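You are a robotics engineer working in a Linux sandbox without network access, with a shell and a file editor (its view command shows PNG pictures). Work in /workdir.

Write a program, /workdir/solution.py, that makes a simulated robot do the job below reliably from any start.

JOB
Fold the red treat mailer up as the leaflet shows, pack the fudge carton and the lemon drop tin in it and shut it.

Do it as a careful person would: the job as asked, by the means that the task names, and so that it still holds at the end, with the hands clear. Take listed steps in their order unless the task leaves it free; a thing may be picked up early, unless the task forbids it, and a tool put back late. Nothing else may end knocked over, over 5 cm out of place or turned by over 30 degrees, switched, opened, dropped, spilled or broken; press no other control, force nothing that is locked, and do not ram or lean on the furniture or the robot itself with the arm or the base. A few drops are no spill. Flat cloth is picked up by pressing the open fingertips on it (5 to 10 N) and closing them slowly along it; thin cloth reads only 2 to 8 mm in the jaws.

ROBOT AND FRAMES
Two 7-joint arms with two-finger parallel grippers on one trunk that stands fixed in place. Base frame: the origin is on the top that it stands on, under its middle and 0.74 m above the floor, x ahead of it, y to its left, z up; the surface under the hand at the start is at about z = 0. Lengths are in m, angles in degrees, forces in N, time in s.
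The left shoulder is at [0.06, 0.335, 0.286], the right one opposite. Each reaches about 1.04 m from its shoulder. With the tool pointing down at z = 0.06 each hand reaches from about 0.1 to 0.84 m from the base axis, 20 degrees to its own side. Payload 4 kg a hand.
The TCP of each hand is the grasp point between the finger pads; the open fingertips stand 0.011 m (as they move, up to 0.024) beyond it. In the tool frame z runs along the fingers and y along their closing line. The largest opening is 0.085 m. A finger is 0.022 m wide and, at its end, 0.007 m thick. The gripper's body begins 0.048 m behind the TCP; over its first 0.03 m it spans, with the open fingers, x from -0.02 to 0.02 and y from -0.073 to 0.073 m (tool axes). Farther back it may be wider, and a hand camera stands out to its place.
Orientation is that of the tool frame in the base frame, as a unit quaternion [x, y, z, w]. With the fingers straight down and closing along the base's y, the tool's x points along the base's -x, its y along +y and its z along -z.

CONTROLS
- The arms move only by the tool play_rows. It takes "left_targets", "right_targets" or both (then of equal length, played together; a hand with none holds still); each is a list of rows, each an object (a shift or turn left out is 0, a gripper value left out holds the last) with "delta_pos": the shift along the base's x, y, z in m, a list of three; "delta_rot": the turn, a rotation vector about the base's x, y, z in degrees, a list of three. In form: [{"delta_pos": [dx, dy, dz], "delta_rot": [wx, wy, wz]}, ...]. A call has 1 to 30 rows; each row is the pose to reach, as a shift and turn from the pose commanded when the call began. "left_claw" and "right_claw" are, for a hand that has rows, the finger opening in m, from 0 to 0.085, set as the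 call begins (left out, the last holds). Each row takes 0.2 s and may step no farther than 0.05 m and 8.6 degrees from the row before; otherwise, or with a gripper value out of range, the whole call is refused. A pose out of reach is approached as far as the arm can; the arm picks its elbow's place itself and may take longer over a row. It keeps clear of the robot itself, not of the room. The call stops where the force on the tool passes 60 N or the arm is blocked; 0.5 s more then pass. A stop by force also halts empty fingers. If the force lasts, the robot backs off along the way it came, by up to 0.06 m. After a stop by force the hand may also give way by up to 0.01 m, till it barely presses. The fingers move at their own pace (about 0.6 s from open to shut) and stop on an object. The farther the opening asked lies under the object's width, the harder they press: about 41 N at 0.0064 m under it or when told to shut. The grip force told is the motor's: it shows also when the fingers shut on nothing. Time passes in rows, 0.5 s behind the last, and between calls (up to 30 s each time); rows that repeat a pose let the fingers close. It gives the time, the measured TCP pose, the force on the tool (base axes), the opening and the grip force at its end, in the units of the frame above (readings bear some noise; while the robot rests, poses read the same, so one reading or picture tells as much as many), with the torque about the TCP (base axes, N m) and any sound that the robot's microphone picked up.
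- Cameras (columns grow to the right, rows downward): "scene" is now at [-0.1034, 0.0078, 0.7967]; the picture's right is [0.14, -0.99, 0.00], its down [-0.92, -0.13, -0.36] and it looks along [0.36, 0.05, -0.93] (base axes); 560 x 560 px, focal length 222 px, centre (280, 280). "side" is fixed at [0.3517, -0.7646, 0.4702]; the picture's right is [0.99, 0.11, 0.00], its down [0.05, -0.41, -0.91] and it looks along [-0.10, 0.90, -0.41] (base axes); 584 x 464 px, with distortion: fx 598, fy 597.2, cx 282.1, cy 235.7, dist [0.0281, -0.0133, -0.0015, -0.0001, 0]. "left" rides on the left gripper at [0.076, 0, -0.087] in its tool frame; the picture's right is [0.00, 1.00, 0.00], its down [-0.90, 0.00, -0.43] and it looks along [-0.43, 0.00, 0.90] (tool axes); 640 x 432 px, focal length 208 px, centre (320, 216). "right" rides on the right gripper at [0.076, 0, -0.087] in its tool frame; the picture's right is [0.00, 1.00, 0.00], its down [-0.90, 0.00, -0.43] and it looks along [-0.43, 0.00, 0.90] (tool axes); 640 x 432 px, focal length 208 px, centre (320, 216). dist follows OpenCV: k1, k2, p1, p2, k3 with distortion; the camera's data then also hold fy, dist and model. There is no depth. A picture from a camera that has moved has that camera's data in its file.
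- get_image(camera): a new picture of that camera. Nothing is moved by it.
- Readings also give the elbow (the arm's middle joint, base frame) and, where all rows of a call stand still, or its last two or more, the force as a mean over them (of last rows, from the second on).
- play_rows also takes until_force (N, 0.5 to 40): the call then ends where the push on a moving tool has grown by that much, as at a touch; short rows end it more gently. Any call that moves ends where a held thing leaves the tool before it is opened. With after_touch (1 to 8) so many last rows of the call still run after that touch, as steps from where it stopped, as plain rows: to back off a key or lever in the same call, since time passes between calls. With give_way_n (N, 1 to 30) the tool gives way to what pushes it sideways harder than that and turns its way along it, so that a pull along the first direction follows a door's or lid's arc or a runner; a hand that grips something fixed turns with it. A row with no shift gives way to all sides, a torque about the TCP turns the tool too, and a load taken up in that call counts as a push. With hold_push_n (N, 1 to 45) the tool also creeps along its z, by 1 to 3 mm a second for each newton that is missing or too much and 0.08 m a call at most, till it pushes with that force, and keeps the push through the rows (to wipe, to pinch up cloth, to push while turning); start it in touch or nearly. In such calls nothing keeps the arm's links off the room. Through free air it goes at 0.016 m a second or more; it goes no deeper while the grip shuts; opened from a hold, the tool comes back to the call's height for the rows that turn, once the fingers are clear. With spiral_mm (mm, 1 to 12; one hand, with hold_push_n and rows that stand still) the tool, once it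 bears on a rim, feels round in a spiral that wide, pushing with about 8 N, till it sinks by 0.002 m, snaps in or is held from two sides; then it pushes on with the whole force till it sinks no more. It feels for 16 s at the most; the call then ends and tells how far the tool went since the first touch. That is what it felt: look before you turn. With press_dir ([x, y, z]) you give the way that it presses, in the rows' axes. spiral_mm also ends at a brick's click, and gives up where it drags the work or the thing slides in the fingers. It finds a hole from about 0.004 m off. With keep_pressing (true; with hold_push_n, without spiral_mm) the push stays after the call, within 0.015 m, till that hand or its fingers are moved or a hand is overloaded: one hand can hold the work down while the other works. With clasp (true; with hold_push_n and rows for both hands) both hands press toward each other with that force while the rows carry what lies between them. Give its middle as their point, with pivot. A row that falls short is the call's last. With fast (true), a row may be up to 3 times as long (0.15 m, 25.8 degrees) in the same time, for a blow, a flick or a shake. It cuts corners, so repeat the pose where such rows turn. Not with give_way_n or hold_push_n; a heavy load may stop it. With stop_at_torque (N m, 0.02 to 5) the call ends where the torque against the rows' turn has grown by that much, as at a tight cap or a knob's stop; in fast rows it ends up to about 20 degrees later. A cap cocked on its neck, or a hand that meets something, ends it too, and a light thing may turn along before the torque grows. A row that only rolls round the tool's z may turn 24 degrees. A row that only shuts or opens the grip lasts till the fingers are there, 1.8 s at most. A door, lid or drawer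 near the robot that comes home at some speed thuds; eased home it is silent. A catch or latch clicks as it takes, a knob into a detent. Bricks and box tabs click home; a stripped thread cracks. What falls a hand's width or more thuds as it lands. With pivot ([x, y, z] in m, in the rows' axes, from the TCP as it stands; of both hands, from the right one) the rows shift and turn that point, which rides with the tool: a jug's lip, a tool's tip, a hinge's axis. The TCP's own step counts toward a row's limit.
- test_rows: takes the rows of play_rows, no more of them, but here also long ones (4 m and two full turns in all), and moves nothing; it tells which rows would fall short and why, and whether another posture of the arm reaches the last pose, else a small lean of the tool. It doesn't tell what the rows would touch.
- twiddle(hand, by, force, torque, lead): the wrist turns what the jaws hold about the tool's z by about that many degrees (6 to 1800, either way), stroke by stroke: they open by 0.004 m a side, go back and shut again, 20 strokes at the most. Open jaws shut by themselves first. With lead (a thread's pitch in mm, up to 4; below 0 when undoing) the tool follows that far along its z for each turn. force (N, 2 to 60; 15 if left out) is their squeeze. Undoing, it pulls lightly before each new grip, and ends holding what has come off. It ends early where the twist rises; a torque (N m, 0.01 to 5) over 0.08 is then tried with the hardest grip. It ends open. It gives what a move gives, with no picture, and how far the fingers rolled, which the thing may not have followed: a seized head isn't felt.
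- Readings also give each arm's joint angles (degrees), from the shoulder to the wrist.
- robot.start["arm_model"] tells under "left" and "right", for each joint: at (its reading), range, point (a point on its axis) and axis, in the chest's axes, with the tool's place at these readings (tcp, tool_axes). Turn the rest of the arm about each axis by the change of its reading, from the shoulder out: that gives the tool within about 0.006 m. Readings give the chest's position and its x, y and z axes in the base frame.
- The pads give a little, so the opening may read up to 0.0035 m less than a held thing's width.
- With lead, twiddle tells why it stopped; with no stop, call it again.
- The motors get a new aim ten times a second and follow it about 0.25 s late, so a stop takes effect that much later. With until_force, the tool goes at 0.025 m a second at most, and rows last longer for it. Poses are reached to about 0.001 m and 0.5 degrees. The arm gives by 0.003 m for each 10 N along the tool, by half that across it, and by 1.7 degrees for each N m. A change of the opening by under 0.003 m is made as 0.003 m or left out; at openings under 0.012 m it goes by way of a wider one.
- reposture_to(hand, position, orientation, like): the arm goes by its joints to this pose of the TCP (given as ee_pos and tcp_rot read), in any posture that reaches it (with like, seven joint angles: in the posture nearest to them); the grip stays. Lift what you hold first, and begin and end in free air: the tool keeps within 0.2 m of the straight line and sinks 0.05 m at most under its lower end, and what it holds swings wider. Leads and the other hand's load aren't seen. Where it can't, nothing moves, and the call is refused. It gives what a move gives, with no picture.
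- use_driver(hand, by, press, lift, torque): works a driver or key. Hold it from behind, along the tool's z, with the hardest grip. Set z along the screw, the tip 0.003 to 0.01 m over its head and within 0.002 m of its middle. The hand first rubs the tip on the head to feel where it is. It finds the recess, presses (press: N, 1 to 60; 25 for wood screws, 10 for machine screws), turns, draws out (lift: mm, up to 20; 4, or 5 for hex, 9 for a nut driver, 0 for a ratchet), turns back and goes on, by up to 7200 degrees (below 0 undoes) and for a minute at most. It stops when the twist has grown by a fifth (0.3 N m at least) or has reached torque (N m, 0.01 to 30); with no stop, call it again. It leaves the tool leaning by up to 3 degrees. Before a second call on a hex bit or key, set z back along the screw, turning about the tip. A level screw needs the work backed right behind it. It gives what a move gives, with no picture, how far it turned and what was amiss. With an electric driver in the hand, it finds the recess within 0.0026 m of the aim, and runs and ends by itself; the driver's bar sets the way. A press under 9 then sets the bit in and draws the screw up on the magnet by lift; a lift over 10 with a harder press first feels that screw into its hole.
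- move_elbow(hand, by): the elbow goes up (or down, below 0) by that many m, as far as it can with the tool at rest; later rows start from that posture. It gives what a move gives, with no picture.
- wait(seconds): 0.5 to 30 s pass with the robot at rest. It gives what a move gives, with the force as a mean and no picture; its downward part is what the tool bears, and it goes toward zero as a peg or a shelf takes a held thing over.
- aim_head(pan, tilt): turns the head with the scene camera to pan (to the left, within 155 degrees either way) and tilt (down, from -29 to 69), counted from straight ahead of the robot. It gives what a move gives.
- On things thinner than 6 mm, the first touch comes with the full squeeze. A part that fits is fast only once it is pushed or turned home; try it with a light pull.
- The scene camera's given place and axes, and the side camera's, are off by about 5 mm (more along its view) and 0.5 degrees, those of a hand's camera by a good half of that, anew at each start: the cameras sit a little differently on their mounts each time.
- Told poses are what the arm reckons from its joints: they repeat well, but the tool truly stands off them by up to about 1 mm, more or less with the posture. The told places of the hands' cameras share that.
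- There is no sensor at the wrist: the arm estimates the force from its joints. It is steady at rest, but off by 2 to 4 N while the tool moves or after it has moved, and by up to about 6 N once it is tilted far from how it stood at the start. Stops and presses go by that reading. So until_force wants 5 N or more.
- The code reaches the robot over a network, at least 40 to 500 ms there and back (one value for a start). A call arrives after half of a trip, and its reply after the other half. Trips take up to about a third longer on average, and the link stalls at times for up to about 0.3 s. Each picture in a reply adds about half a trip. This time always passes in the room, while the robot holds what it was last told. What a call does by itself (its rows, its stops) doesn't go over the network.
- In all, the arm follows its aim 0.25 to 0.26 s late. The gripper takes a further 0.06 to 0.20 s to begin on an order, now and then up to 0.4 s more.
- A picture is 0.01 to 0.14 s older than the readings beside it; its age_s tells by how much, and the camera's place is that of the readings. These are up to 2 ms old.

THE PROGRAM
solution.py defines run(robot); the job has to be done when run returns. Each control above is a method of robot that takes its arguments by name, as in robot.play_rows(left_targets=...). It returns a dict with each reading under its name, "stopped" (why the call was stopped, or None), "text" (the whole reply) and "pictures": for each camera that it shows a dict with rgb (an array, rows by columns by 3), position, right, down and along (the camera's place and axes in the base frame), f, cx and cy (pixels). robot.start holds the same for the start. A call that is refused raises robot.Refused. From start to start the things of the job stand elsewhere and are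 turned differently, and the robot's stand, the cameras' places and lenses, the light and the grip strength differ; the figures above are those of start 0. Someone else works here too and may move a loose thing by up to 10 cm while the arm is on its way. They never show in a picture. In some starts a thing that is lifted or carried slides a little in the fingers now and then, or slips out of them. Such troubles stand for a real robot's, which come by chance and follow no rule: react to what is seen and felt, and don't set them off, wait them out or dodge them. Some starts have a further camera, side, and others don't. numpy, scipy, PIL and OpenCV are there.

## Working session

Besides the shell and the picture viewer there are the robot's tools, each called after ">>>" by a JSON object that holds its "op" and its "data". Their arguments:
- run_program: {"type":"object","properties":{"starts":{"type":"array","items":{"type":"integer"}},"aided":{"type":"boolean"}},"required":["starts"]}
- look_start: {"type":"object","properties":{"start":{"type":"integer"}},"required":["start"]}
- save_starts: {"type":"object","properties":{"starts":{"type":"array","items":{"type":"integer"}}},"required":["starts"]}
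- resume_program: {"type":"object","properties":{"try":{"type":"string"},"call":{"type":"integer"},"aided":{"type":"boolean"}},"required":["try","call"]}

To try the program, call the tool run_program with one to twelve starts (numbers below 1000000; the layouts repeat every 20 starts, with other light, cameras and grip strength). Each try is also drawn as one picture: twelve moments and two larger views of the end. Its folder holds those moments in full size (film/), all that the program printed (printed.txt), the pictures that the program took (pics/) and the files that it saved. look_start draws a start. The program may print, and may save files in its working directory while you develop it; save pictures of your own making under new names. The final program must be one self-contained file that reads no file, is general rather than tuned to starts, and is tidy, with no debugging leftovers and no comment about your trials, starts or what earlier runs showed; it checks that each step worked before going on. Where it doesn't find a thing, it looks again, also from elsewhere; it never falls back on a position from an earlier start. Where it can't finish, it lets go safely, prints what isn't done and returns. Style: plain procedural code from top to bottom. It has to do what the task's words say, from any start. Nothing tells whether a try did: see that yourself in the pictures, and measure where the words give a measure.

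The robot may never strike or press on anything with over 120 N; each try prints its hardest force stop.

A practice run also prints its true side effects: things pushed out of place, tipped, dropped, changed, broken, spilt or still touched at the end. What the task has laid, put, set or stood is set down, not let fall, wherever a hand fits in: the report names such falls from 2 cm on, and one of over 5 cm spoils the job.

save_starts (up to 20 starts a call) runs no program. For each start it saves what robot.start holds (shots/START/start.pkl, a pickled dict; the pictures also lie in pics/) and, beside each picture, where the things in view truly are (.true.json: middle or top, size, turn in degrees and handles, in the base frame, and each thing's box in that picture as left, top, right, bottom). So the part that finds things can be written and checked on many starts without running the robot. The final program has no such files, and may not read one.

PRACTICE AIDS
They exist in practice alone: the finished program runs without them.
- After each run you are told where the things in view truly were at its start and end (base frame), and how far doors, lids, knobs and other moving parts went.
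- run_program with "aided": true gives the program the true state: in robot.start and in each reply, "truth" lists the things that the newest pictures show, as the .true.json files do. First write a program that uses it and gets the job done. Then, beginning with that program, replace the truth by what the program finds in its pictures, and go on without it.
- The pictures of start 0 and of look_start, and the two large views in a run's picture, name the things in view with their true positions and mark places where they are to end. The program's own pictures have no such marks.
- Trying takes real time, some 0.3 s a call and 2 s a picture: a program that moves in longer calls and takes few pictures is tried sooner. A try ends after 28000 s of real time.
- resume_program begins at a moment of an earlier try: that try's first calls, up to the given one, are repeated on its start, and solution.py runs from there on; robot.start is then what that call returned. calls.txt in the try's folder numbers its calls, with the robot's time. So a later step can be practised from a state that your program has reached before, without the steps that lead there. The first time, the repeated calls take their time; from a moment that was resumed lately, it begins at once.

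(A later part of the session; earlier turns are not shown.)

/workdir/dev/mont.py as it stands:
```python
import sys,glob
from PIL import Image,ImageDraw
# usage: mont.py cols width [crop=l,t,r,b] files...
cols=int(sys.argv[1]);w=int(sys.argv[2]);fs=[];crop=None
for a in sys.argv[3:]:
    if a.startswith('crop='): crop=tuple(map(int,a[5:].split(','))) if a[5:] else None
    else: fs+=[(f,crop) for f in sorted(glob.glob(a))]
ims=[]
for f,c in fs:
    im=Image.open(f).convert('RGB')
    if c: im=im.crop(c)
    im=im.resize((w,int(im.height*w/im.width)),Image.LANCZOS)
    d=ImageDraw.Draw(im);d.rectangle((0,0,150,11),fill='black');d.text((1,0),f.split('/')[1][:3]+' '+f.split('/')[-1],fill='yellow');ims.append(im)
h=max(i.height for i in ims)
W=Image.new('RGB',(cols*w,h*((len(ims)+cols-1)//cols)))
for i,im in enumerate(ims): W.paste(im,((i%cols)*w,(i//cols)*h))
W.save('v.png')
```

```bash
cd /workdir && ls && ls runs | tail -5 && ls runs/042_start13 runs/042_start13/pics && cat runs/042_start13/printed.txt | tail -60
```

```text
__pycache__
all.png
dev
mk.sh
pics
runs
shots
solution.py
start0
summ.py
t.py
t2.py
v.png
v1.png
038_start13
039_start13
040_start13
041_start13
042_start13
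runs/042_start13:
calls.txt
film
film.png
pics
printed.txt
solution.py

runs/042_start13/pics:
143_side.json
143_side.png
149_side.json
149_side.png
153_left.json
153_left.png
156_left.json
156_left.png
164_left.json
164_left.png
167_left.json
167_left.png
169_left.json
169_left.png
171_left.json
171_left.png
173_left.json
173_left.png
175_left.json
175_left.png
177_left.json
177_left.png
179_left.json
179_left.png
181_left.json
181_left.png
183_left.json
183_left.png
 228 lid gripped 2.7 R d[ 0.2  0.2 -0.8] z143.0 F[ 1 -2  2]
 228 borne R d[-0.3  0.2  2. ] z143.2 F[ 0 -4  6] | off 2.0 4.0 0.0 tilt 0 bw=84 lid=2 rbe=80 rfe=88
 236 caught  | off 2.0 3.0 0.0 tilt 0 bw=84 lid=2 rbe=80 rfe=88 riw=9 row=16 rwt=10
 245 curled L d[-0.5  0.6  0. ] z48.3 F[ 1 -1  1] | off 1.0 3.0 -1.0 tilt 0 bw=84 fw=77 lid=2 rbe=89 rfe=89 riw=89 row=88 rwt=65
 248 free 
 249 righted L d[-0.7  0.5  0.1] z140.6 F[ 2 -1 -2] R d[-0.3  0.2  1.4] z143.6 F[ 1 -2  5] | off 2.0 3.0 0.0 tilt 0 bw=92 lid=2 rbe=87 rfe=85 riw=50 row=46 rwt=34
 260 upright L d[0.4 4.6 1.4] z72.0 F[-1  9  7] | off -0.0 2.0 0.0 tilt 0 bw=92 fw=78 lid=2 rbe=88 rfe=85 riw=67 row=70 rwt=24
     > stopped in row 2 (left hand): the held thing left the tool; the comman
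 262 roll 63.5 L d[0.2 1.4 0.4] z62.2 F[1 5 0] | off -0.0 2.0 0.0 tilt 0 bw=92 fw=78 lid=2 rbe=88 rfe=85 riw=69 row=68 rwt=37
 264 roll 56.6 L d[ 0.1 -1.7  3.5] z60.3 F[0 4 5] | off 1.0 2.0 -1.0 tilt 0 bw=93 fw=78 rbe=89 rfe=101 riw=102 row=73 rwt=12
 265 roll 55.5 L d[ 0.1 -5.6  7.7] z62.8 F[ 0 -4  9] | off 2.0 3.0 0.0 tilt 0 bw=92 fw=82 lid=2 rbe=89 rfe=119 riw=107 row=80 rwt=6
 266 roll 54.0 L d[ 1.3 -7.8 16.6] z68.4 F[-3 -4 27] | off 2.0 3.0 0.0 tilt 0 bw=92 fw=83 lid=2 rbe=89 rfe=120 riw=111 row=81 rwt=2
 267 roll 55.1 L d[  1.7 -10.4  20.4] z67.9 F[-3 -4 33] | off 3.0 2.0 0.0 tilt 0 bw=92 fw=83 lid=2 rbe=89 rfe=121 riw=110 rlw=2 row=81 rwt=3
 269 pinch 55.1 L d[  1.7 -10.7  20.2] z67.7 F[-1 -6 33] | off 3.0 2.0 0.0 tilt 0 bw=92 fw=84 lid=2 rbe=89 rfe=121 riw=110 rlw=2 row=81 rwt=3
 270 jaws 54.7 L d[  1.8 -10.9  20. ] z67.5 F[ 0 -7 32] | off 3.0 2.0 0.0 tilt 0 bw=92 fw=85 lid=2 rbe=89 rfe=121 riw=111 rlw=2 row=81 rwt=3
 272 down 54.7 L d[  2.1 -11.2  27.2] z66.7 F[-4 -6 46] | off 3.0 2.0 0.0 tilt 0 bw=92 fw=86 lid=2 rbe=89 rfe=122 riw=111 rlw=2 row=82 rwt=3
 273 jaws 54.3 L d[  2.2 -11.3  26.6] z66.1 F[-3 -6 45] | off 3.0 2.0 0.0 tilt 0 bw=92 fw=87 lid=2 rbe=89 rfe=122 riw=112 rlw=2 row=82 rwt=3
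```

```bash
cd /workdir && cat dev/p0_core.py && cat dev/p1_arm.py
```

```text
import re

import numpy as np
import cv2
from scipy.optimize import least_squares
from scipy.spatial.transform import Rotation

# ---------------------------------------------------------------- moving the hands
# A hand pose is [x, y, z, turn, lean_x, lean_y] in the base frame: the TCP, the compass direction of the
# camera side of the hand, and how far the wrist leans toward +x and +y.

HANDS = ("left", "right")
TURN_FROM = {"left": -225.0, "right": -135.0}   # the wrist's travel spans a full turn from here
FINGERS_DOWN = Rotation.from_euler("x", 180, degrees=True)
CARD = 3.1

state = {}


class GiveUp(Exception):
    """A step could not be brought about."""


def unit(angle):
    return np.array([np.cos(np.radians(angle)), np.sin(np.radians(angle))])


def turned(points, angle):
    c, s = unit(angle)
    return np.asarray(points, float) @ np.array([[c, s], [-s, c]])


def wrap(angle):
    return (angle + 180.0) % 360.0 - 180.0


def orientation(pose):
    lean = Rotation.from_rotvec([-pose[5], pose[4], 0.0], degrees=True)
    return lean * Rotation.from_euler("z", pose[3], degrees=True) * FINGERS_DOWN


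def tip_length(opening):
    """How far the fingertips stand beyond the TCP."""
    return np.sqrt(57.5 ** 2 - (opening / 2 - 5.7) ** 2) - 33.2


def pose_from(position, rot, near):
    """The pose with this position and orientation whose turn lies nearest to 'near'."""
    tail = rot.apply([0, 0, -1.0])
    lean = tail[:2] / max(np.hypot(*tail[:2]), 1e-9) * np.degrees(np.arccos(np.clip(tail[2], -1, 1)))
    side = (Rotation.from_rotvec([lean[1], -lean[0], 0.0], degrees=True) * rot).apply([1.0, 0, 0])
    return np.r_[position, near + wrap(np.degrees(np.arctan2(side[1], side[0])) - near), lean]


def measured(hand):
    reading = state["reading"]
    roll = reading[hand + "_joint angles"][6] * (-1 if hand == "left" else 1)
    return pose_from(1000 * np.array(reading[hand + "_ee_pos"]), Rotation.from_quat(reading[hand + "_tcp_rot"]),
                     state["pose"][hand][3] if hand in state["pose"] else roll)


def force(hand):
    return np.array(state["reading"][hand + "_force"], float)


def opening(hand):
    return 1000 * state["reading"][hand + "_gripper_width"]


def at(hand, tip, turn, lean=(0, 0), jaws=0.0, nose=(0, 0), frame=None):
    """Pose that puts the fingertips' middle, or the point 'nose' (tool x, y) beside it, at 'tip' of a frame."""
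    x, y, yaw = state["box"] if frame is None else frame
    pose = np.zeros(6)
    pose[3] = TURN_FROM[hand] + (turn + yaw - TURN_FROM[hand]) % 360
    pose[4:] = turned(lean, yaw)
    pose[:3] = np.r_[turned(tip[:2], yaw) + (x, y), tip[2]] - orientation(pose).apply([*nose, tip_length(jaws)])
    return pose


def raised(pose, by):
    return pose + np.array([0, 0, by, 0, 0, 0])


def in_rows(start, way, speed, count=None):
    """Even steps along the waypoints: 'speed' mm a second at the most, and within a row's turn."""
    knots = np.array([start, *way])
    steps = np.diff(knots, axis=0)
    spin = np.hypot(steps[:, 4], steps[:, 5]) + np.abs(steps[:, 3])
    length = np.maximum(np.linalg.norm(steps[:, :3], axis=1) / (0.2 * speed), spin / 8.2)
    if count is None:
        cuts = np.maximum(np.ceil(length - 1e-6), 1).astype(int)
        return [a + step * (i + 1) / n for a, step, n in zip(knots, steps, cuts) for i in range(n)]
    along = np.r_[0, np.cumsum(length + 1e-6)]
    return [np.array([np.interp(t, along, column) for column in knots.T])
            for t in np.linspace(0, along[-1], count + 1)[1:]]


def play(rows, jaws, carrying=False, **options):
    """Play the hands' rows, 30 to a call; False if the robot stopped them."""
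    claws = {hand + "_claw": float(width) / 1000 for hand, width in jaws.items() if width is not None}
    while any(rows.values()):
        targets = {}
        for hand, poses in rows.items():
            start = state["pose"][hand]
            back = orientation(start).inv()
            targets[hand + "_targets"] = [
                {"delta_pos": ((pose[:3] - start[:3]) / 1000).tolist(),
                 "delta_rot": (orientation(pose) * back).as_rotvec(degrees=True).tolist()} for pose in poses[:30]]
            state["pose"][hand] = poses[:30][-1]
        state["reading"] = state["robot"].play_rows(**targets, **claws, **options)
        stopped, claws = state["reading"]["stopped"], {}
        state["clicks"] = state.get("clicks", 0) + ("click" in state["reading"]["text"])
        if not stopped:
            rows = {hand: poses[30:] for hand, poses in rows.items()}
            continue
        # A stop leaves both hands where they stand, without any push.
        wanted, state["pose"] = state["pose"], {hand: measured(hand) for hand in HANDS}
        if carrying or "left the tool" not in stopped:
            return False
        # The robot takes card that both fingers only touched for a load: go on from where it stopped.
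        row = re.search(r"row (\d+)", stopped)
        row = min(int(row.group(1)) if row else 30, len(poses[:30])) - 1
        rest = {hand: rows[hand][row:] if hand in rows else [wanted[hand]] * len(poses[row:]) for hand in HANDS}
        count = max(len(in_rows(state["pose"][hand], rest[hand][:1], 150.0)) for hand in HANDS)
        rows = {hand: in_rows(state["pose"][hand], rest[hand][:1], 150.0, count) + rest[hand][1:] for hand in HANDS}
    return True


def go(hand, way, speed=200.0, jaws=None, pause=0.0, **options):
    """Move one hand along waypoints, then stay there for 'pause' seconds."""
    rows = in_rows(state["pose"][hand], way, speed)
    done = play({hand: rows + rows[-1:] * int(round(pause / 0.2))}, {hand: jaws}, **options)
    if not done and "until_force" not in options:
        raise GiveUp("the %s hand was stopped: %s" % (hand, state["reading"]["stopped"]))
    return done


def fly(ways, speed=220.0, jaws=None):
    """Move one or both hands along waypoints that end in free air, and make sure they got there."""
    rows = {hand: in_rows(state["pose"][hand], way, speed) for hand, way in ways.items()}
    count = max(len(poses) for poses in rows.values())
    if not play({hand: poses + poses[-1:] * (count - len(poses)) for hand, poses in rows.items()}, jaws or {}):
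        raise GiveUp("a hand was stopped on its way: %s" % state["reading"]["stopped"])
    for hand, way in ways.items():
        for attempt in range(3):
            off = measured(hand) - way[-1]
            if np.linalg.norm(off[:3]) < 2.0 and np.abs(off[3:]).max() < 1.5:
                break
            if attempt == 2:
                raise GiveUp("the %s hand does not get to its place" % hand)
            state["pose"][hand] = measured(hand)
            go(hand, way[-1:], 100.0)


def set_jaws(hand, width, pause=0.4):
    go(hand, [state["pose"][hand]], jaws=width, pause=pause)


def over(hand, pose, height):
    """Waypoints up to a height, across, and down to the pose."""
    here = state["pose"][hand]
    up, across = raised(here, max(height - here[2], 0)), raised(pose, max(height - pose[2], 0))
    return [up, across, pose]


def press(hand, pose, newtons=25.0):
    """Lower the fingertips onto the card at this pose until the arm's give bears on it with about that force."""
    before = force(hand)[2]
    depth = 1.5 + 0.3 * newtons
    go(hand, [raised(pose, 3), pose, raised(pose, -depth)], 60.0)
    for attempt in range(3):
        missing = newtons - (force(hand)[2] - before)
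        if missing < 0.25 * newtons:
            return depth
        depth += min(0.3 * missing, 4.0)
        go(hand, [raised(pose, -depth)], 30.0)
    raise GiveUp("the %s hand finds nothing to press on" % hand)
# ---------------------------------------------------------------- keeping the elbows in

def arm_at(hand, joints):
    """TCP, tool orientation and elbow for these joint angles, from the robot's own arm model."""
    model, start = state["arms"][hand], state["reading"]
    rot, shift, elbow = Rotation.from_matrix(np.array(start["chest axes"]).T), np.array(start["chest position"]), None
    for index, (angle, zero, point, axis) in enumerate(zip(joints, model["at"], model["point"], model["axis"])):
        place = rot.apply(point) + shift
        if index == 3:
            elbow = place
        rot = rot * Rotation.from_rotvec(np.array(axis) * (angle - zero), degrees=True)
        shift = place - rot.apply(point)
    tool = rot * Rotation.from_matrix(np.array(model["tool_axes"]).T)
    return 1000 * (rot.apply(model["tcp"]) + shift), tool, 1000 * elbow


def set_elbow(hand, out, pose=None):
    """Swing the elbow until it stands 'out' mm from the robot's middle, and the hand through free air to a pose."""
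    pose = state["pose"][hand] = state["pose"][hand] if pose is None else pose
    goal = orientation(pose)

    def misses(joints):
        tcp, tool, elbow = arm_at(hand, joints)
        return np.r_[tcp - pose[:3], 300 * (tool * goal.inv()).as_rotvec(),
                     0.1 * (elbow[1] - (out if hand == "left" else -out))]
    low, high = np.array(state["arms"][hand]["range"]).T + [[4.0], [-4.0]]
    low[[1, 5]] = 5.0
    fits = [least_squares(misses, (60, 25, 60, 115, -40, 60, roll), bounds=(low, high), max_nfev=25)
            for roll in (-90, 90)]
    joints = min(fits, key=lambda fit: fit.cost).x
    state["reading"] = state["robot"].reposture_to(hand=hand, position=(pose[:3] / 1000).tolist(),
                                                   orientation=goal.as_quat().tolist(), like=joints.tolist())
```

```bash
cd /workdir && cat dev/p3_fold.py && cat dev/dbg.py && cat mk.sh
```

```text
# ---------------------------------------------------------------- folding

def flap_pose(hand, hinge, out, corner, lean, turn):
    """Shut fingers behind a flap, their leading corner at (outward, up) from the flap's hinge."""
    nose = -11.0 if abs(wrap(turn - out)) < 90 else 11.0
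    return at(hand, np.r_[hinge + corner[0] * unit(out), corner[1]], turn, lean * unit(out), nose=(nose, 0))


def hold_pose(hand, spot, turn, lean, jaws=85.0):
    """Spread fingertips on the flat card, the hand leaning toward its camera side."""
    return at(hand, (*spot, CARD), turn, lean * unit(turn), jaws=jaws, nose=(11 * np.sign(lean), 0))


def behind_flap(hand, hinge, out, length, angle, overlap, lean, turn):
    """Pose in which the fingers bear a flap at this angle, reaching 'overlap' past its free edge."""
    edge = length * unit(angle) + CARD / 2 * unit(angle - 90) + (0, CARD / 2)
    return flap_pose(hand, hinge, out, edge - overlap * unit(max(angle, 90 - lean)), lean, turn)


def peel(hand, hinge, out, length, turn):
    """Lift a flat flap by friction: a steady push on its cut edge while the fingertips rise along its arc."""
    inward = np.r_[-unit(out + state["box"][2]), 0.0]

    def pose(outward, up, lean=0.0):
        return flap_pose(hand, hinge, out, (outward, up), lean, turn)

    def lift(push, level, lean):
        fly({hand: [raised(state["pose"][hand], 2), pose(length + 12, 26), pose(length + 10, 6)]}, 120.0)
        go(hand, [pose(length + 8, level)], 30.0)
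        arc = [pose(length * unit(angle)[0] - 1, level + length * unit(angle)[1], lean * angle / 30)
               for angle in (0,) * 9 + (1, 3, 7, 12, 18, 24, 30)]
        play({hand: arc}, {}, hold_push_n=push, press_dir=inward.tolist())
        state["pose"][hand] = measured(hand)
        note("lift", err(hand), (measured(hand) - arc[-1])[:3] @ inward)
        return -force(hand) @ inward > push / 2

    for push in (14, 16, 18):
        if lift(push, -0.3, 0):
            break
    # The crease now keeps the flap ajar: take its edge again, higher up on the fingers.
    lift(9, 0.5, 22)


def swing_up(hand, hinge, out, length, turn, to, pause):
    """Carry a peeled flap to an angle and hold it there for the crease to set."""
    way = [behind_flap(hand, hinge, out, length, angle, 11, 25, turn) for angle in np.linspace(45, to, int(to / 10))]
    go(hand, way, 50.0, pause=pause)
    note("swung", hand, force(hand))
    return way[::-1]


def fold_front_wall():
    hinge = np.array([50.0, -51.4])
    hold = hold_pose("left", (25, 10), 90, 25)
    fly({"left": over("left", raised(hold, 20), 60),
         "right": over("right", flap_pose("right", hinge, -90, (70, 20), 0, -90), 110)},
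        jaws={"left": 85, "right": 0})
    press("left", hold, 34)
    peel("right", hinge, -90, 58, -90)
    back = swing_up("right", hinge, -90, 58, -90, 145, 8.0)
    fly({"right": back[1:9:2] + [flap_pose("right", hinge, -90, (45, 60), 20, -90)]}, 120.0)
    note("front wall")


def fold_back_wall():
    # Raise the tuck flap to serve as a handle.
    hinge = np.array([45.0, 209.1])
    hold = hold_pose("right", (20, 165), -90, 30)
    fly({"left": [raised(state["pose"]["left"], 60), flap_pose("left", hinge, 90, (64, 70), 0, 90),
                  flap_pose("left", hinge, 90, (64, 20), 0, 90)]}, jaws={"left": 0})
    fly({"right": over("right", raised(hold, 20), 110)}, jaws={"right": 85})
    press("right", hold, 34)
    peel("left", hinge, 90, 52, 90)
    back = swing_up("left", hinge, 90, 52, 90, 105, 0.4)
    fly({"left": back[1:6:2] + [flap_pose("left", hinge, 90, (50, 70), 10, 90)]}, 120.0)
    note("tuck")
    hold = hold_pose("right", (36, 5), -90, 30)
    fly({"right": over("right", raised(hold, 20), 65)})
    press("right", hold, 30)
    fly({"left": [at("left", (-30, 222, 66), 0, jaws=0), at("left", (-30, 222, 20), 0)]}, jaws={"left": 85})
    go("left", [at("left", (-30, 209.1, 20), 0)], 40.0, jaws=0, pause=0.8)
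    note("gripped", opening("left"))

    # Draw lid and back wall upright by it.
    def drawn(angle):
        crease = np.array([51.4, CARD / 2]) + np.interp(angle, [0, 30], [157.7, 157.0]) * unit(angle)
        tilt = np.interp(angle, [0, 45, 96], [90, 94, 103])
        y, z = crease + 18.5 * unit(tilt)
        return at("left", (-30, y, z), 0, (0, 90 - tilt))
    go("left", [drawn(a) for a in np.linspace(0, 96, 15)], 110.0, pause=2.0)
    note("drawn", force("left"), force("right"))
    go("left", [drawn(a) for a in np.linspace(90, 56, 6)], 150.0)
    set_jaws("left", 85)
    side = hold_pose("right", (193, 0), 0, 0, jaws=70)
    fly({"left": [raised(state["pose"]["left"], 60), at("left", (55, 250, 220), 90, (0, 20))],
         "right": over("right", raised(side, 20), 110)}, jaws={"right": 70})
    note("let go")

    # Push the wall on from behind, past upright, so that it springs back to nearly upright.
    press("right", side, 28)
    hinge = np.array([60.0, 51.4])
    fly({"left": [flap_pose("left", hinge, 90, (190, 90), 40, 90), flap_pose("left", hinge, 90, (125, 30), 54, 90)]},
        jaws={"left": 0})
    way = [behind_flap("left", hinge, 90, 58, a, 11, np.interp(a, [80, 137], [54, 35]), 90)
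           for a in np.linspace(45, 146, 12)]
    go("left", way, 70.0, pause=12.0)
    note("swung", force("left"))
    fly({"left": way[-3:3:-2] + [flap_pose("left", hinge, 90, (95, 70), 45, 90)]}, 120.0)
    note("back wall")


def hand_at(side):
    """The hand that belongs to that end of the box (+1 or -1 along its x)."""
    return HANDS[side < 0]


def wall_grip(side, box=None, z=30.0, y=-51.4, tilt=0.0):
    """That end's hand on the front wall; with a tilt it raises the box's other end off the table."""
    x, z = turned((-38.0, z), -tilt) + (93.0, 0.0)
    return at(hand_at(side), (x * side, y, z), 90 - 90 * side, ((15 + tilt) * side, 0), frame=box)


def grip_front_wall(side):
    """Take the front wall with that end's hand; the other hand then lets go of it."""
    hand, other = hand_at(side), hand_at(-side)
    fly({hand: over(hand, wall_grip(side, z=70, y=-57), 125)}, jaws={hand: 45})
    go(hand, [wall_grip(side, y=-54)], 100.0)
    go(hand, [wall_grip(side)], 30.0, jaws=0, pause=0.6)
    if opening(hand) < 1:
        raise GiveUp("the front wall is not in the fingers")
    if state.get("holder") == other:
        set_jaws(other, 30)
        fly({other: [wall_grip(-side, z=85)]})
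    state["holder"] = hand


def slide_box(side, goal):
    """That end's hand slides the box to another pose by what it holds of it."""
    hand, start = hand_at(side), state["box"]
    grip, count = state["pose"][hand], int(abs(goal[2] - start[2]) / 8) + 1
    way = []
    for box in np.linspace(start, goal, count + 1)[1:]:
        spin = box[2] - start[2]
        way.append(np.r_[box[:2] + turned(grip[:2] - start[:2], spin), grip[2], grip[3] + spin, turned(grip[4:], spin)])
    go(hand, way, 120.0)
    state["box"] = goal
    note("slid")


def ear_pose(side, end, angle, clear=0.0, z=29.0):
    """Shut fingers on the outer face of an ear that is folded by this angle; end is -1 at the front wall."""
    along, normal = unit(angle), unit(angle - 90)
    reach = np.interp(angle, [40, 100, 150], [38, 26, 36]) if end > 0 else 36
    x, y = np.array([90.0, -57.0 if end > 0 else -51.4]) + reach * along + (np.abs(normal) @ (11, 7) + 1.5 + clear) * normal
    lean = (46, np.interp(angle, [0, 70], [0, -15])) if end > 0 else (14, 3)
    return at(hand_at(side), (x * side, -y * end, z), 90 - 90 * side, (lean[0] * side, lean[1]))


def fold_ears(side):
    """Sweep each ear round, well past square, so that it springs back to about square."""
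    hand = hand_at(side)

    def outside(y, z, lean):
        return at(hand, (175 * side, y, z), 90 - 90 * side, (lean * side, 0))
    fly({hand: over(hand, outside(-20, 70, 25), 110)}, jaws={hand: 0})
    for end, approach in ((1, outside(78, 29, 38)), (-1, outside(-78, 25, 14))):
        fly({hand: [approach, ear_pose(side, end, 0, 14)]})
        go(hand, [ear_pose(side, end, angle) for angle in np.linspace(0, 160, 14)], 70.0, pause=1.6)
        note("ear", err(hand))
        fly({hand: [ear_pose(side, end, 130), ear_pose(side, end, 105), ear_pose(side, end, 80, 8),
                    outside(0, 25, 20)]}, 150.0)
    note("ears")


def side_pose(side, x, z, lean, aside, jaws=0.0):
    """Fingers astride a side wall, the gripping face of the outer fingertip at x, z; 'aside' clears the lid."""
    return at(hand_at(side), (x * side, -4, z), -90, (lean * side, -aside), jaws=jaws, nose=(0, -side * jaws / 2))


def tilted(pose, side, angle):
    """A holding pose after the box has been tipped up about the bottom edge of that end."""
    yaw = state["box"][2]
    edge = np.r_[state["box"][:2] + 94.0 * side * unit(yaw), 0.0]
    swing = Rotation.from_rotvec(np.r_[unit(yaw + 90), 0.0] * angle * side, degrees=True)
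    return pose_from(edge + swing.apply(pose[:3] - edge), swing * orientation(pose), pose[3])


def curl_side(side):
    """Tip the box to get the fingers under that side's flap, carry the flap up and bend it in over the ears."""
    hand, holder = hand_at(side), hand_at(-side)
    grip = state["pose"][holder]
    fly({hand: over(hand, side_pose(side, 236, 15, 25, 0), 50)}, jaws={hand: 0})
    go(holder, [tilted(grip, -side, angle) for angle in (2.5, 5, 7.5)], 40.0)
    go(hand, [side_pose(side, 218, 17, 28, 0), side_pose(side, 206, 30, 30, 0)], 100.0)
    go(holder, [tilted(grip, -side, angle) for angle in (5, 3, 1.5, 0.5, 0)], 40.0)
    note("caught")
    way = [(186, 57, 30, 0), (160, 80, 32, 3), (125, 94, 32, 10), (90, 96, 28, 16), (62, 89, 20, 20),
           (48, 72, 8, 22), (45, 54, 0, 22), (48, 42, 0, 22), (54, 31, 0, 22), (60, 26, 0, 22)]
    go(hand, [side_pose(side, *knot) for knot in way], 80.0, pause=4.0)
    note("curled", err(hand))
    fly({hand: [side_pose(side, *knot) for knot in ((47, 45, 0, 22), (50, 75, 8, 22), (75, 100, 18, 18), (130, 118, 18, 10))]}, 110.0)
    note("free")


def lid_grip(side, wall, lid, back=0.0, jaws=3.0):
    """That end's hand on the lid's upper corner, with back wall and lid standing at these angles to the table."""
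    hand, (x, y, yaw) = hand_at(side), state["box"]
    tip = np.r_[side * (68 + back * unit(42)[1]),
                (51.4, CARD / 2) + 58 * unit(wall) + (68 + back * unit(42)[0]) * unit(lid)]
    upright = at(hand, tip, 90 - 90 * side, (42 * side, 0))
    rot = Rotation.from_rotvec(np.r_[unit(yaw), 0.0] * (lid - 90), degrees=True) * orientation(upright)
    tip = np.r_[turned(tip[:2], yaw) + (x, y), tip[2]]
    return pose_from(tip - rot.apply([0, 0, tip_length(jaws)]), rot, upright[3])


def hold_lid(side):
    """Change over from the front wall to the lid, and by it bear down on the box."""
    hand = hand_at(side)
    set_jaws(hand, 8)
    set_jaws(hand, 70, 0.2)
    fly({hand: [wall_grip(side, z=85), at(hand, (165 * side, 10, 175), 90 - 90 * side, (30 * side, 0)),
                lid_grip(side, 77, 86, 75)]})
    go(hand, [lid_grip(side, 77, 86)], 100.0)
    set_jaws(hand, 0, 0.6)
    note("lid gripped", opening(hand), err(hand))
    go(hand, [raised(lid_grip(side, 79, 86), -3)], 30.0)
    note("borne", err(hand))


def right_back_wall(side):
    go(hand_at(side), [raised(lid_grip(side, 88, 94), -3)], 30.0)
    note("righted", err())


def roll_side(side):
    """Roll the inner wall over the ears and pinch it to the outer wall until its tab clicks."""
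    hand, jaws = hand_at(side), 62
    fly({hand: [side_pose(side, 160, 85, 38, 6, jaws), side_pose(side, 148, 52, 42, 6, jaws)]}, jaws={hand: jaws})
    go(hand, [side_pose(side, *knot, jaws) for knot in ((128, 36, 45, 6), (112, 37, 45, 8), (100, 36, 45, 10))], 70.0)
    note("upright", err(hand))
    for *knot, narrower in ((97, 30, 42, 12, 50), (97, 28, 32, 14, 39), (96.5, 29, 20, 17, 29), (96, 28, 8, 20, 19),
                            (95, 25, 0, 22, 9)):
        go(hand, [side_pose(side, *knot, narrower)], 40.0, jaws=jaws)
        note("roll", opening(hand), err(hand))
        jaws = narrower
    set_jaws(hand, jaws)
    note("pinch", opening(hand), err(hand))


def let_lid_go(side):
    hand = hand_at(side)
    go(hand, [lid_grip(side, 88, 88)], 30.0)
    set_jaws(hand, 40)
    fly({hand: [lid_grip(side, 88, 88, 70), at(hand, (170 * side, -10, 150), -90, (25 * side, 0))]})


def aside(hand, height=260.0):
    """Where a hand waits on its own side of the box."""
    side = 1 if hand == "left" else -1
    return np.array([290.0, side * 310.0, height, side * 45.0, 0.0, 0.0])


def turn_box():
    """Bring the box round, its lid toward the robot, so that each arm faces one end of it."""
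    fly({"right": over("right", aside("right"), 180), "left": [raised(state["pose"]["left"], 90)]})
    fly({"left": over("left", wall_grip(1, z=250, y=-60), 265)})
    set_elbow("left", 130)
    grip_front_wall(1)
    slide_box(1, np.array([310.0, -20.0, 70.0]))
    slide_box(1, SIDES_POSE + (0, 30, 0))
# ---- development only
SHORT = {"front wall": "fw", "back wall": "bw", "lid": "lid", "tuck flap": "tf"}
def true_now(cams=("side",)):
    seen = {}
    for c in cams:
        for t in state["robot"].get_image(camera=c).get("truth") or []:
            n = t["name"].replace("red treat mailer ", "")
            seen[SHORT.get(n, "".join(w[0] for w in n.split()) if "now" in t and " " in n else n)] = t
    return seen
def note(what, *vals):
    r = state["reading"]
    s = " ".join(str(np.round(v, 1)) if not isinstance(v, (str, bool, np.bool_)) else str(v) for v in vals)
    if "touch" in vars(state["robot"]) or what in LOOK:
        T = true_now(LOOK.get(what, ("side",))); m = T.get("red treat mailer")
        if m:
            d = turned(1000 * np.array(m["centre"][:2]) - state["box"][:2], -state["box"][2])
            s += " | off %.1f %.1f %.1f tilt %d" % (*d, wrap(m["yaw"] - state["box"][2]), m["tilt"])
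        s += " " + " ".join("%s=%.0f" % (n, t["now"]) for n, t in sorted(T.items()) if abs(t.get("now", 0)) > 1.5 and re.search(ONLY[0], n))
    if "touch" in vars(state["robot"]):
        s += "\n      touch " + " ".join("%s~%s:%.0f" % (a.replace("left_", "L").replace("right_", "R"), b, f) for (a, b), f in state["robot"].touch.items() if f > .5 and not ("pad" in a and b in ("floor", "table", "fw", "tf", "bw", "lid"))); state["robot"].touch.clear()
        if ELB[0]: s += " E " + " ".join("%s%d..%d q6>%d" % (h[0], *e) for h, e in state["robot"].elb.items() if e[0] < 999); state["robot"].elb = dict.fromkeys(HANDS, (999, -999, 999))
    elif ELB[0]:
        s += " | elb L%s R%s q7 %d %d" % (np.round(np.array(r["left_elbow"][1:]) * 100).astype(int), np.round(np.array(r["right_elbow"][1:]) * 100).astype(int), r["left_joint angles"][6], r["right_joint angles"][6])
    print("%4.0f %s %s" % (r["time_s"], what, s.replace("\n      touch ", " || ")))
def true_box(cams=("scene",)):
    m = true_now(cams)["red treat mailer"]
    state["box"] = np.array([1000 * m["centre"][0], 1000 * m["centre"][1], m["yaw"]])
def begin(robot):
    state.update(robot=robot if "touch" in vars(robot) else trace(robot), reading=robot.start, pose={}, arms=robot.start.get("arm_model") or ARMS)
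    for h in HANDS: state["pose"][h] = measured(h)
    if "touch" in vars(robot):
        for h in HANDS: state["pose"][h][3] = -180 if h == "left" else 180
LOOK = {}; ONLY = ['.']; ELB = [0]
def err(*hands):
    return " ".join("%s d%s z%.1f F%s" % (h[0].upper(), np.round((measured(h) - state["pose"][h])[:3], 1), measured(h)[2], np.round(force(h)).astype(int)) for h in hands or HANDS)
def trace(robot):
    real = robot.play_rows
    def call(**k):
        r = real(**k)
        if r["stopped"] or "sound" in r["text"].lower(): print("     >", (r["stopped"] or "")[:70], *[l[:90] for l in r["text"].split("\n") if "sound" in l.lower()])
        return r
    class Proxy:
        def __getattr__(s, n): return call if n == "play_rows" else getattr(robot, n)
    return Proxy()
ARMS = {'left': {'at': [1.15, 17.63, -34.16, 82.27, 9.88, 83.07, 144.77], 'range': [[-175.0, 175.0], [-126.0, 126.0], [-175.0, 175.0], [2.0, 145.0], [-175.0, 175.0], [-117.0, 117.0], [-175.0, 175.0]], 'point': [[0.06, 0.33, -0.1283], [0.0601, 0.3354, 0.0], [0.1239, 0.3405, 0.2005], [0.1841, 0.334, 0.4021], [0.3496, 0.2094, 0.3782], [0.4354, 0.1486, 0.3654], [0.4354, 0.1484, 0.198]], 'axis': [[0.0, 0.0, -1.0], [0.02, 0.9998, 0.0], [0.3028, -0.0061, 0.9531], [0.5516, 0.8166, -0.17], [0.8109, -0.5727, -0.1202], [0.577, 0.8168, 0.0003], [0.0006, 0.0, -1.0]], 'slides': [False, False, False, False, False, False, False], 'tcp': [0.4355, 0.1484, 0.0559], 'tool_axes': [[-1.0, 0.0001, -0.0006], [0.0001, 1.0, 0.0], [0.0006, 0.0, -1.0]]}, 'right': {'at': [-17.6, 15.78, -50.48, 88.52, 12.21, 81.33, 146.36], 'range': [[-175.0, 175.0], [-126.0, 126.0], [-175.0, 175.0], [2.0, 145.0], [-175.0, 175.0], [-117.0, 117.0], [-175.0, 175.0]], 'point': [[0.06, -0.33, -0.1283], [0.0584, -0.3351, 0.0], [0.111, -0.3585, 0.2025], [0.1622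, -0.3705, 0.4063], [0.3306, -0.251, 0.3767], [0.4177, -0.1928, 0.3611], [0.4179, -0.1923, 0.1936]], 'axis': [[0.0, 0.0, 1.0], [0.3023, 0.9532, 0.0], [-0.2592, 0.0822, -0.9623], [-0.5152, 0.831, 0.2098], [-0.8233, -0.5479, 0.1481], [-0.5539, 0.8326, 0.0007], [-0.0019, -0.0021, 1.0]], 'slides': [False, False, False, False, False, False, False], 'tcp': [0.4182, -0.192, 0.0516], 'tool_axes': [[-1.0, 0.0, -0.0019], [0.0, 1.0, 0.0021], [0.0019, 0.0021, -1.0]]}}
#!/bin/bash
# usage: mk.sh 'body of run'   -> solution.py (dev build)
cd /workdir; (cat dev/p[0-9]_*.py dev/dbg.py; python3 - "$1" <<'P'
import sys,textwrap
print("\ndef run(robot):\n    begin(robot)\n    try:\n"+textwrap.indent(sys.argv[1],' '*8)+"\n    except GiveUp as e:\n        LOOK['GIVEUP']=('side','scene'); note('GIVEUP', str(e))")
P
) > solution.py; python3 -m py_compile solution.py
```

```bash
cd /workdir && python3 dev/mont.py 3 520 runs/042_start13/pics/{153,156,164,167,169,171}_left.png && cat dev/sim.py && cat t2.py && cat t.py
```

```text
import sys,pickle,time,glob; sys.path.insert(0,'dev')
from mock import *
def program():
    G={}
    for f in sorted(glob.glob('dev/p[0-9]_*.py'))+['dev/dbg.py']: exec(compile(open(f).read(),f,'exec'),G)
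    return G
def stage(code,load=None,save=None,film=0,view=None,n=12,**k):
    G=program();R=Robot(**k);R.film=film
    if view: R.view=view
    if load:
        z=pickle.load(open(f'dev/{load}.pkl','rb'));R.load(z[0])
    G['begin'](R);G['R']=R;G['true_box']()
    if load: G['state'].update(z[1])
    t=time.time()
    try: exec(code,G)
    except G['GiveUp'] as e: G['note']('GIVEUP '+str(e))
    if save: pickle.dump((R.save(),{k:v for k,v in G['state'].items() if k not in('robot','reading')}),open(f'dev/{save}.pkl','wb'))
    if R.frames: R.sheet(n)
    print('real %.0f s'%(time.time()-t)); return R
import sys,io,contextlib; sys.path.insert(0,'dev')
from sim import *
def trial(K,less,dx):
  with contextlib.redirect_stdout(io.StringIO()):
    R=stage('''
R.latch=False;note=lambda *a:None
for j in ("rwt","riw"): R.m.qpos_spring[R.m.joint(j).qposadr[0]]-=np.radians(%d)
R.tick(20);true_box();state["box"][1]+=%f;R.touch.clear()
K=%r;side=1;hand="left";jaws=K[0][0][0]
fly({hand: [side_pose(side, 165, 85, 45, 6, jaws), side_pose(side, 150, 58, 48, 6, jaws)]}, jaws={hand: jaws},speed=400)
go(hand,[side_pose(side,*k,jaws) for k in K[0][1:]],70.)
for *knot,narrower in K[1:]:
    go(hand, [side_pose(side, *knot, narrower)], 40.0, jaws=jaws);jaws=narrower
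set_jaws(hand,jaws)
'''%(less,dx,K),load='curled')
  a=R.ang();t=R.touch
  return "in%2d out%2d F%2d wt%3d tot%d"%(t.get(('left_a','CURL'),0),t.get(('left_b','CURL'),0),max(t.get(('left_padb','row'),0),t.get(('left_pada','riw'),0)),a['rwt'],a['rwt']+a['riw']+a['row'])
Ks=[[[(58,),(128,37,48,6),(112,39,48,8),(99,39,48,10)],(97,31,46,12,48),(97,27,40,14,38),(96.5,29,28,17,29),(96,30,14,20,20),(95.5,27,4,22,14),(95,25,0,22,9)],
[[(62,),(128,36,45,6),(112,37,45,8),(100,36,45,10)],(97,30,42,12,50),(97,28,32,14,39),(96.5,29,20,17,29),(96,28,8,20,19),(95,25,0,22,9)],
[[(64,),(128,36,46,6),(112,36,46,8),(101,33,46,10)],(97,26,44,12,52),(97,24,36,14,41),(96.5,25,24,17,30),(96,26,10,20,19),(95,25,0,22,9)]]
for K in Ks:
  print(" | ".join(trial(K,l,d) for l,d in ((0,0),(12,0),(0,3),(12,3),(12,-3))))
import sys; sys.path.insert(0,'dev')
from sim import *
stage('''
ONLY[0]="^(bw|fw|lid|r|lbe|llw)";ELB[0]=1;true_box()
R.m.qpos_spring[R.m.joint("bw").qposadr[0]]-=np.radians(4)
hold_lid(-1);curl_side(1);right_back_wall(-1);roll_side(1)
ONLY[0]="^(bw|fw|l)";set_jaws("left",0);let_lid_go(-1);slide_box(1,SIDES_POSE+(0,20,0));curl_side(-1);roll_side(-1)''',load='ears',save='sides')
```

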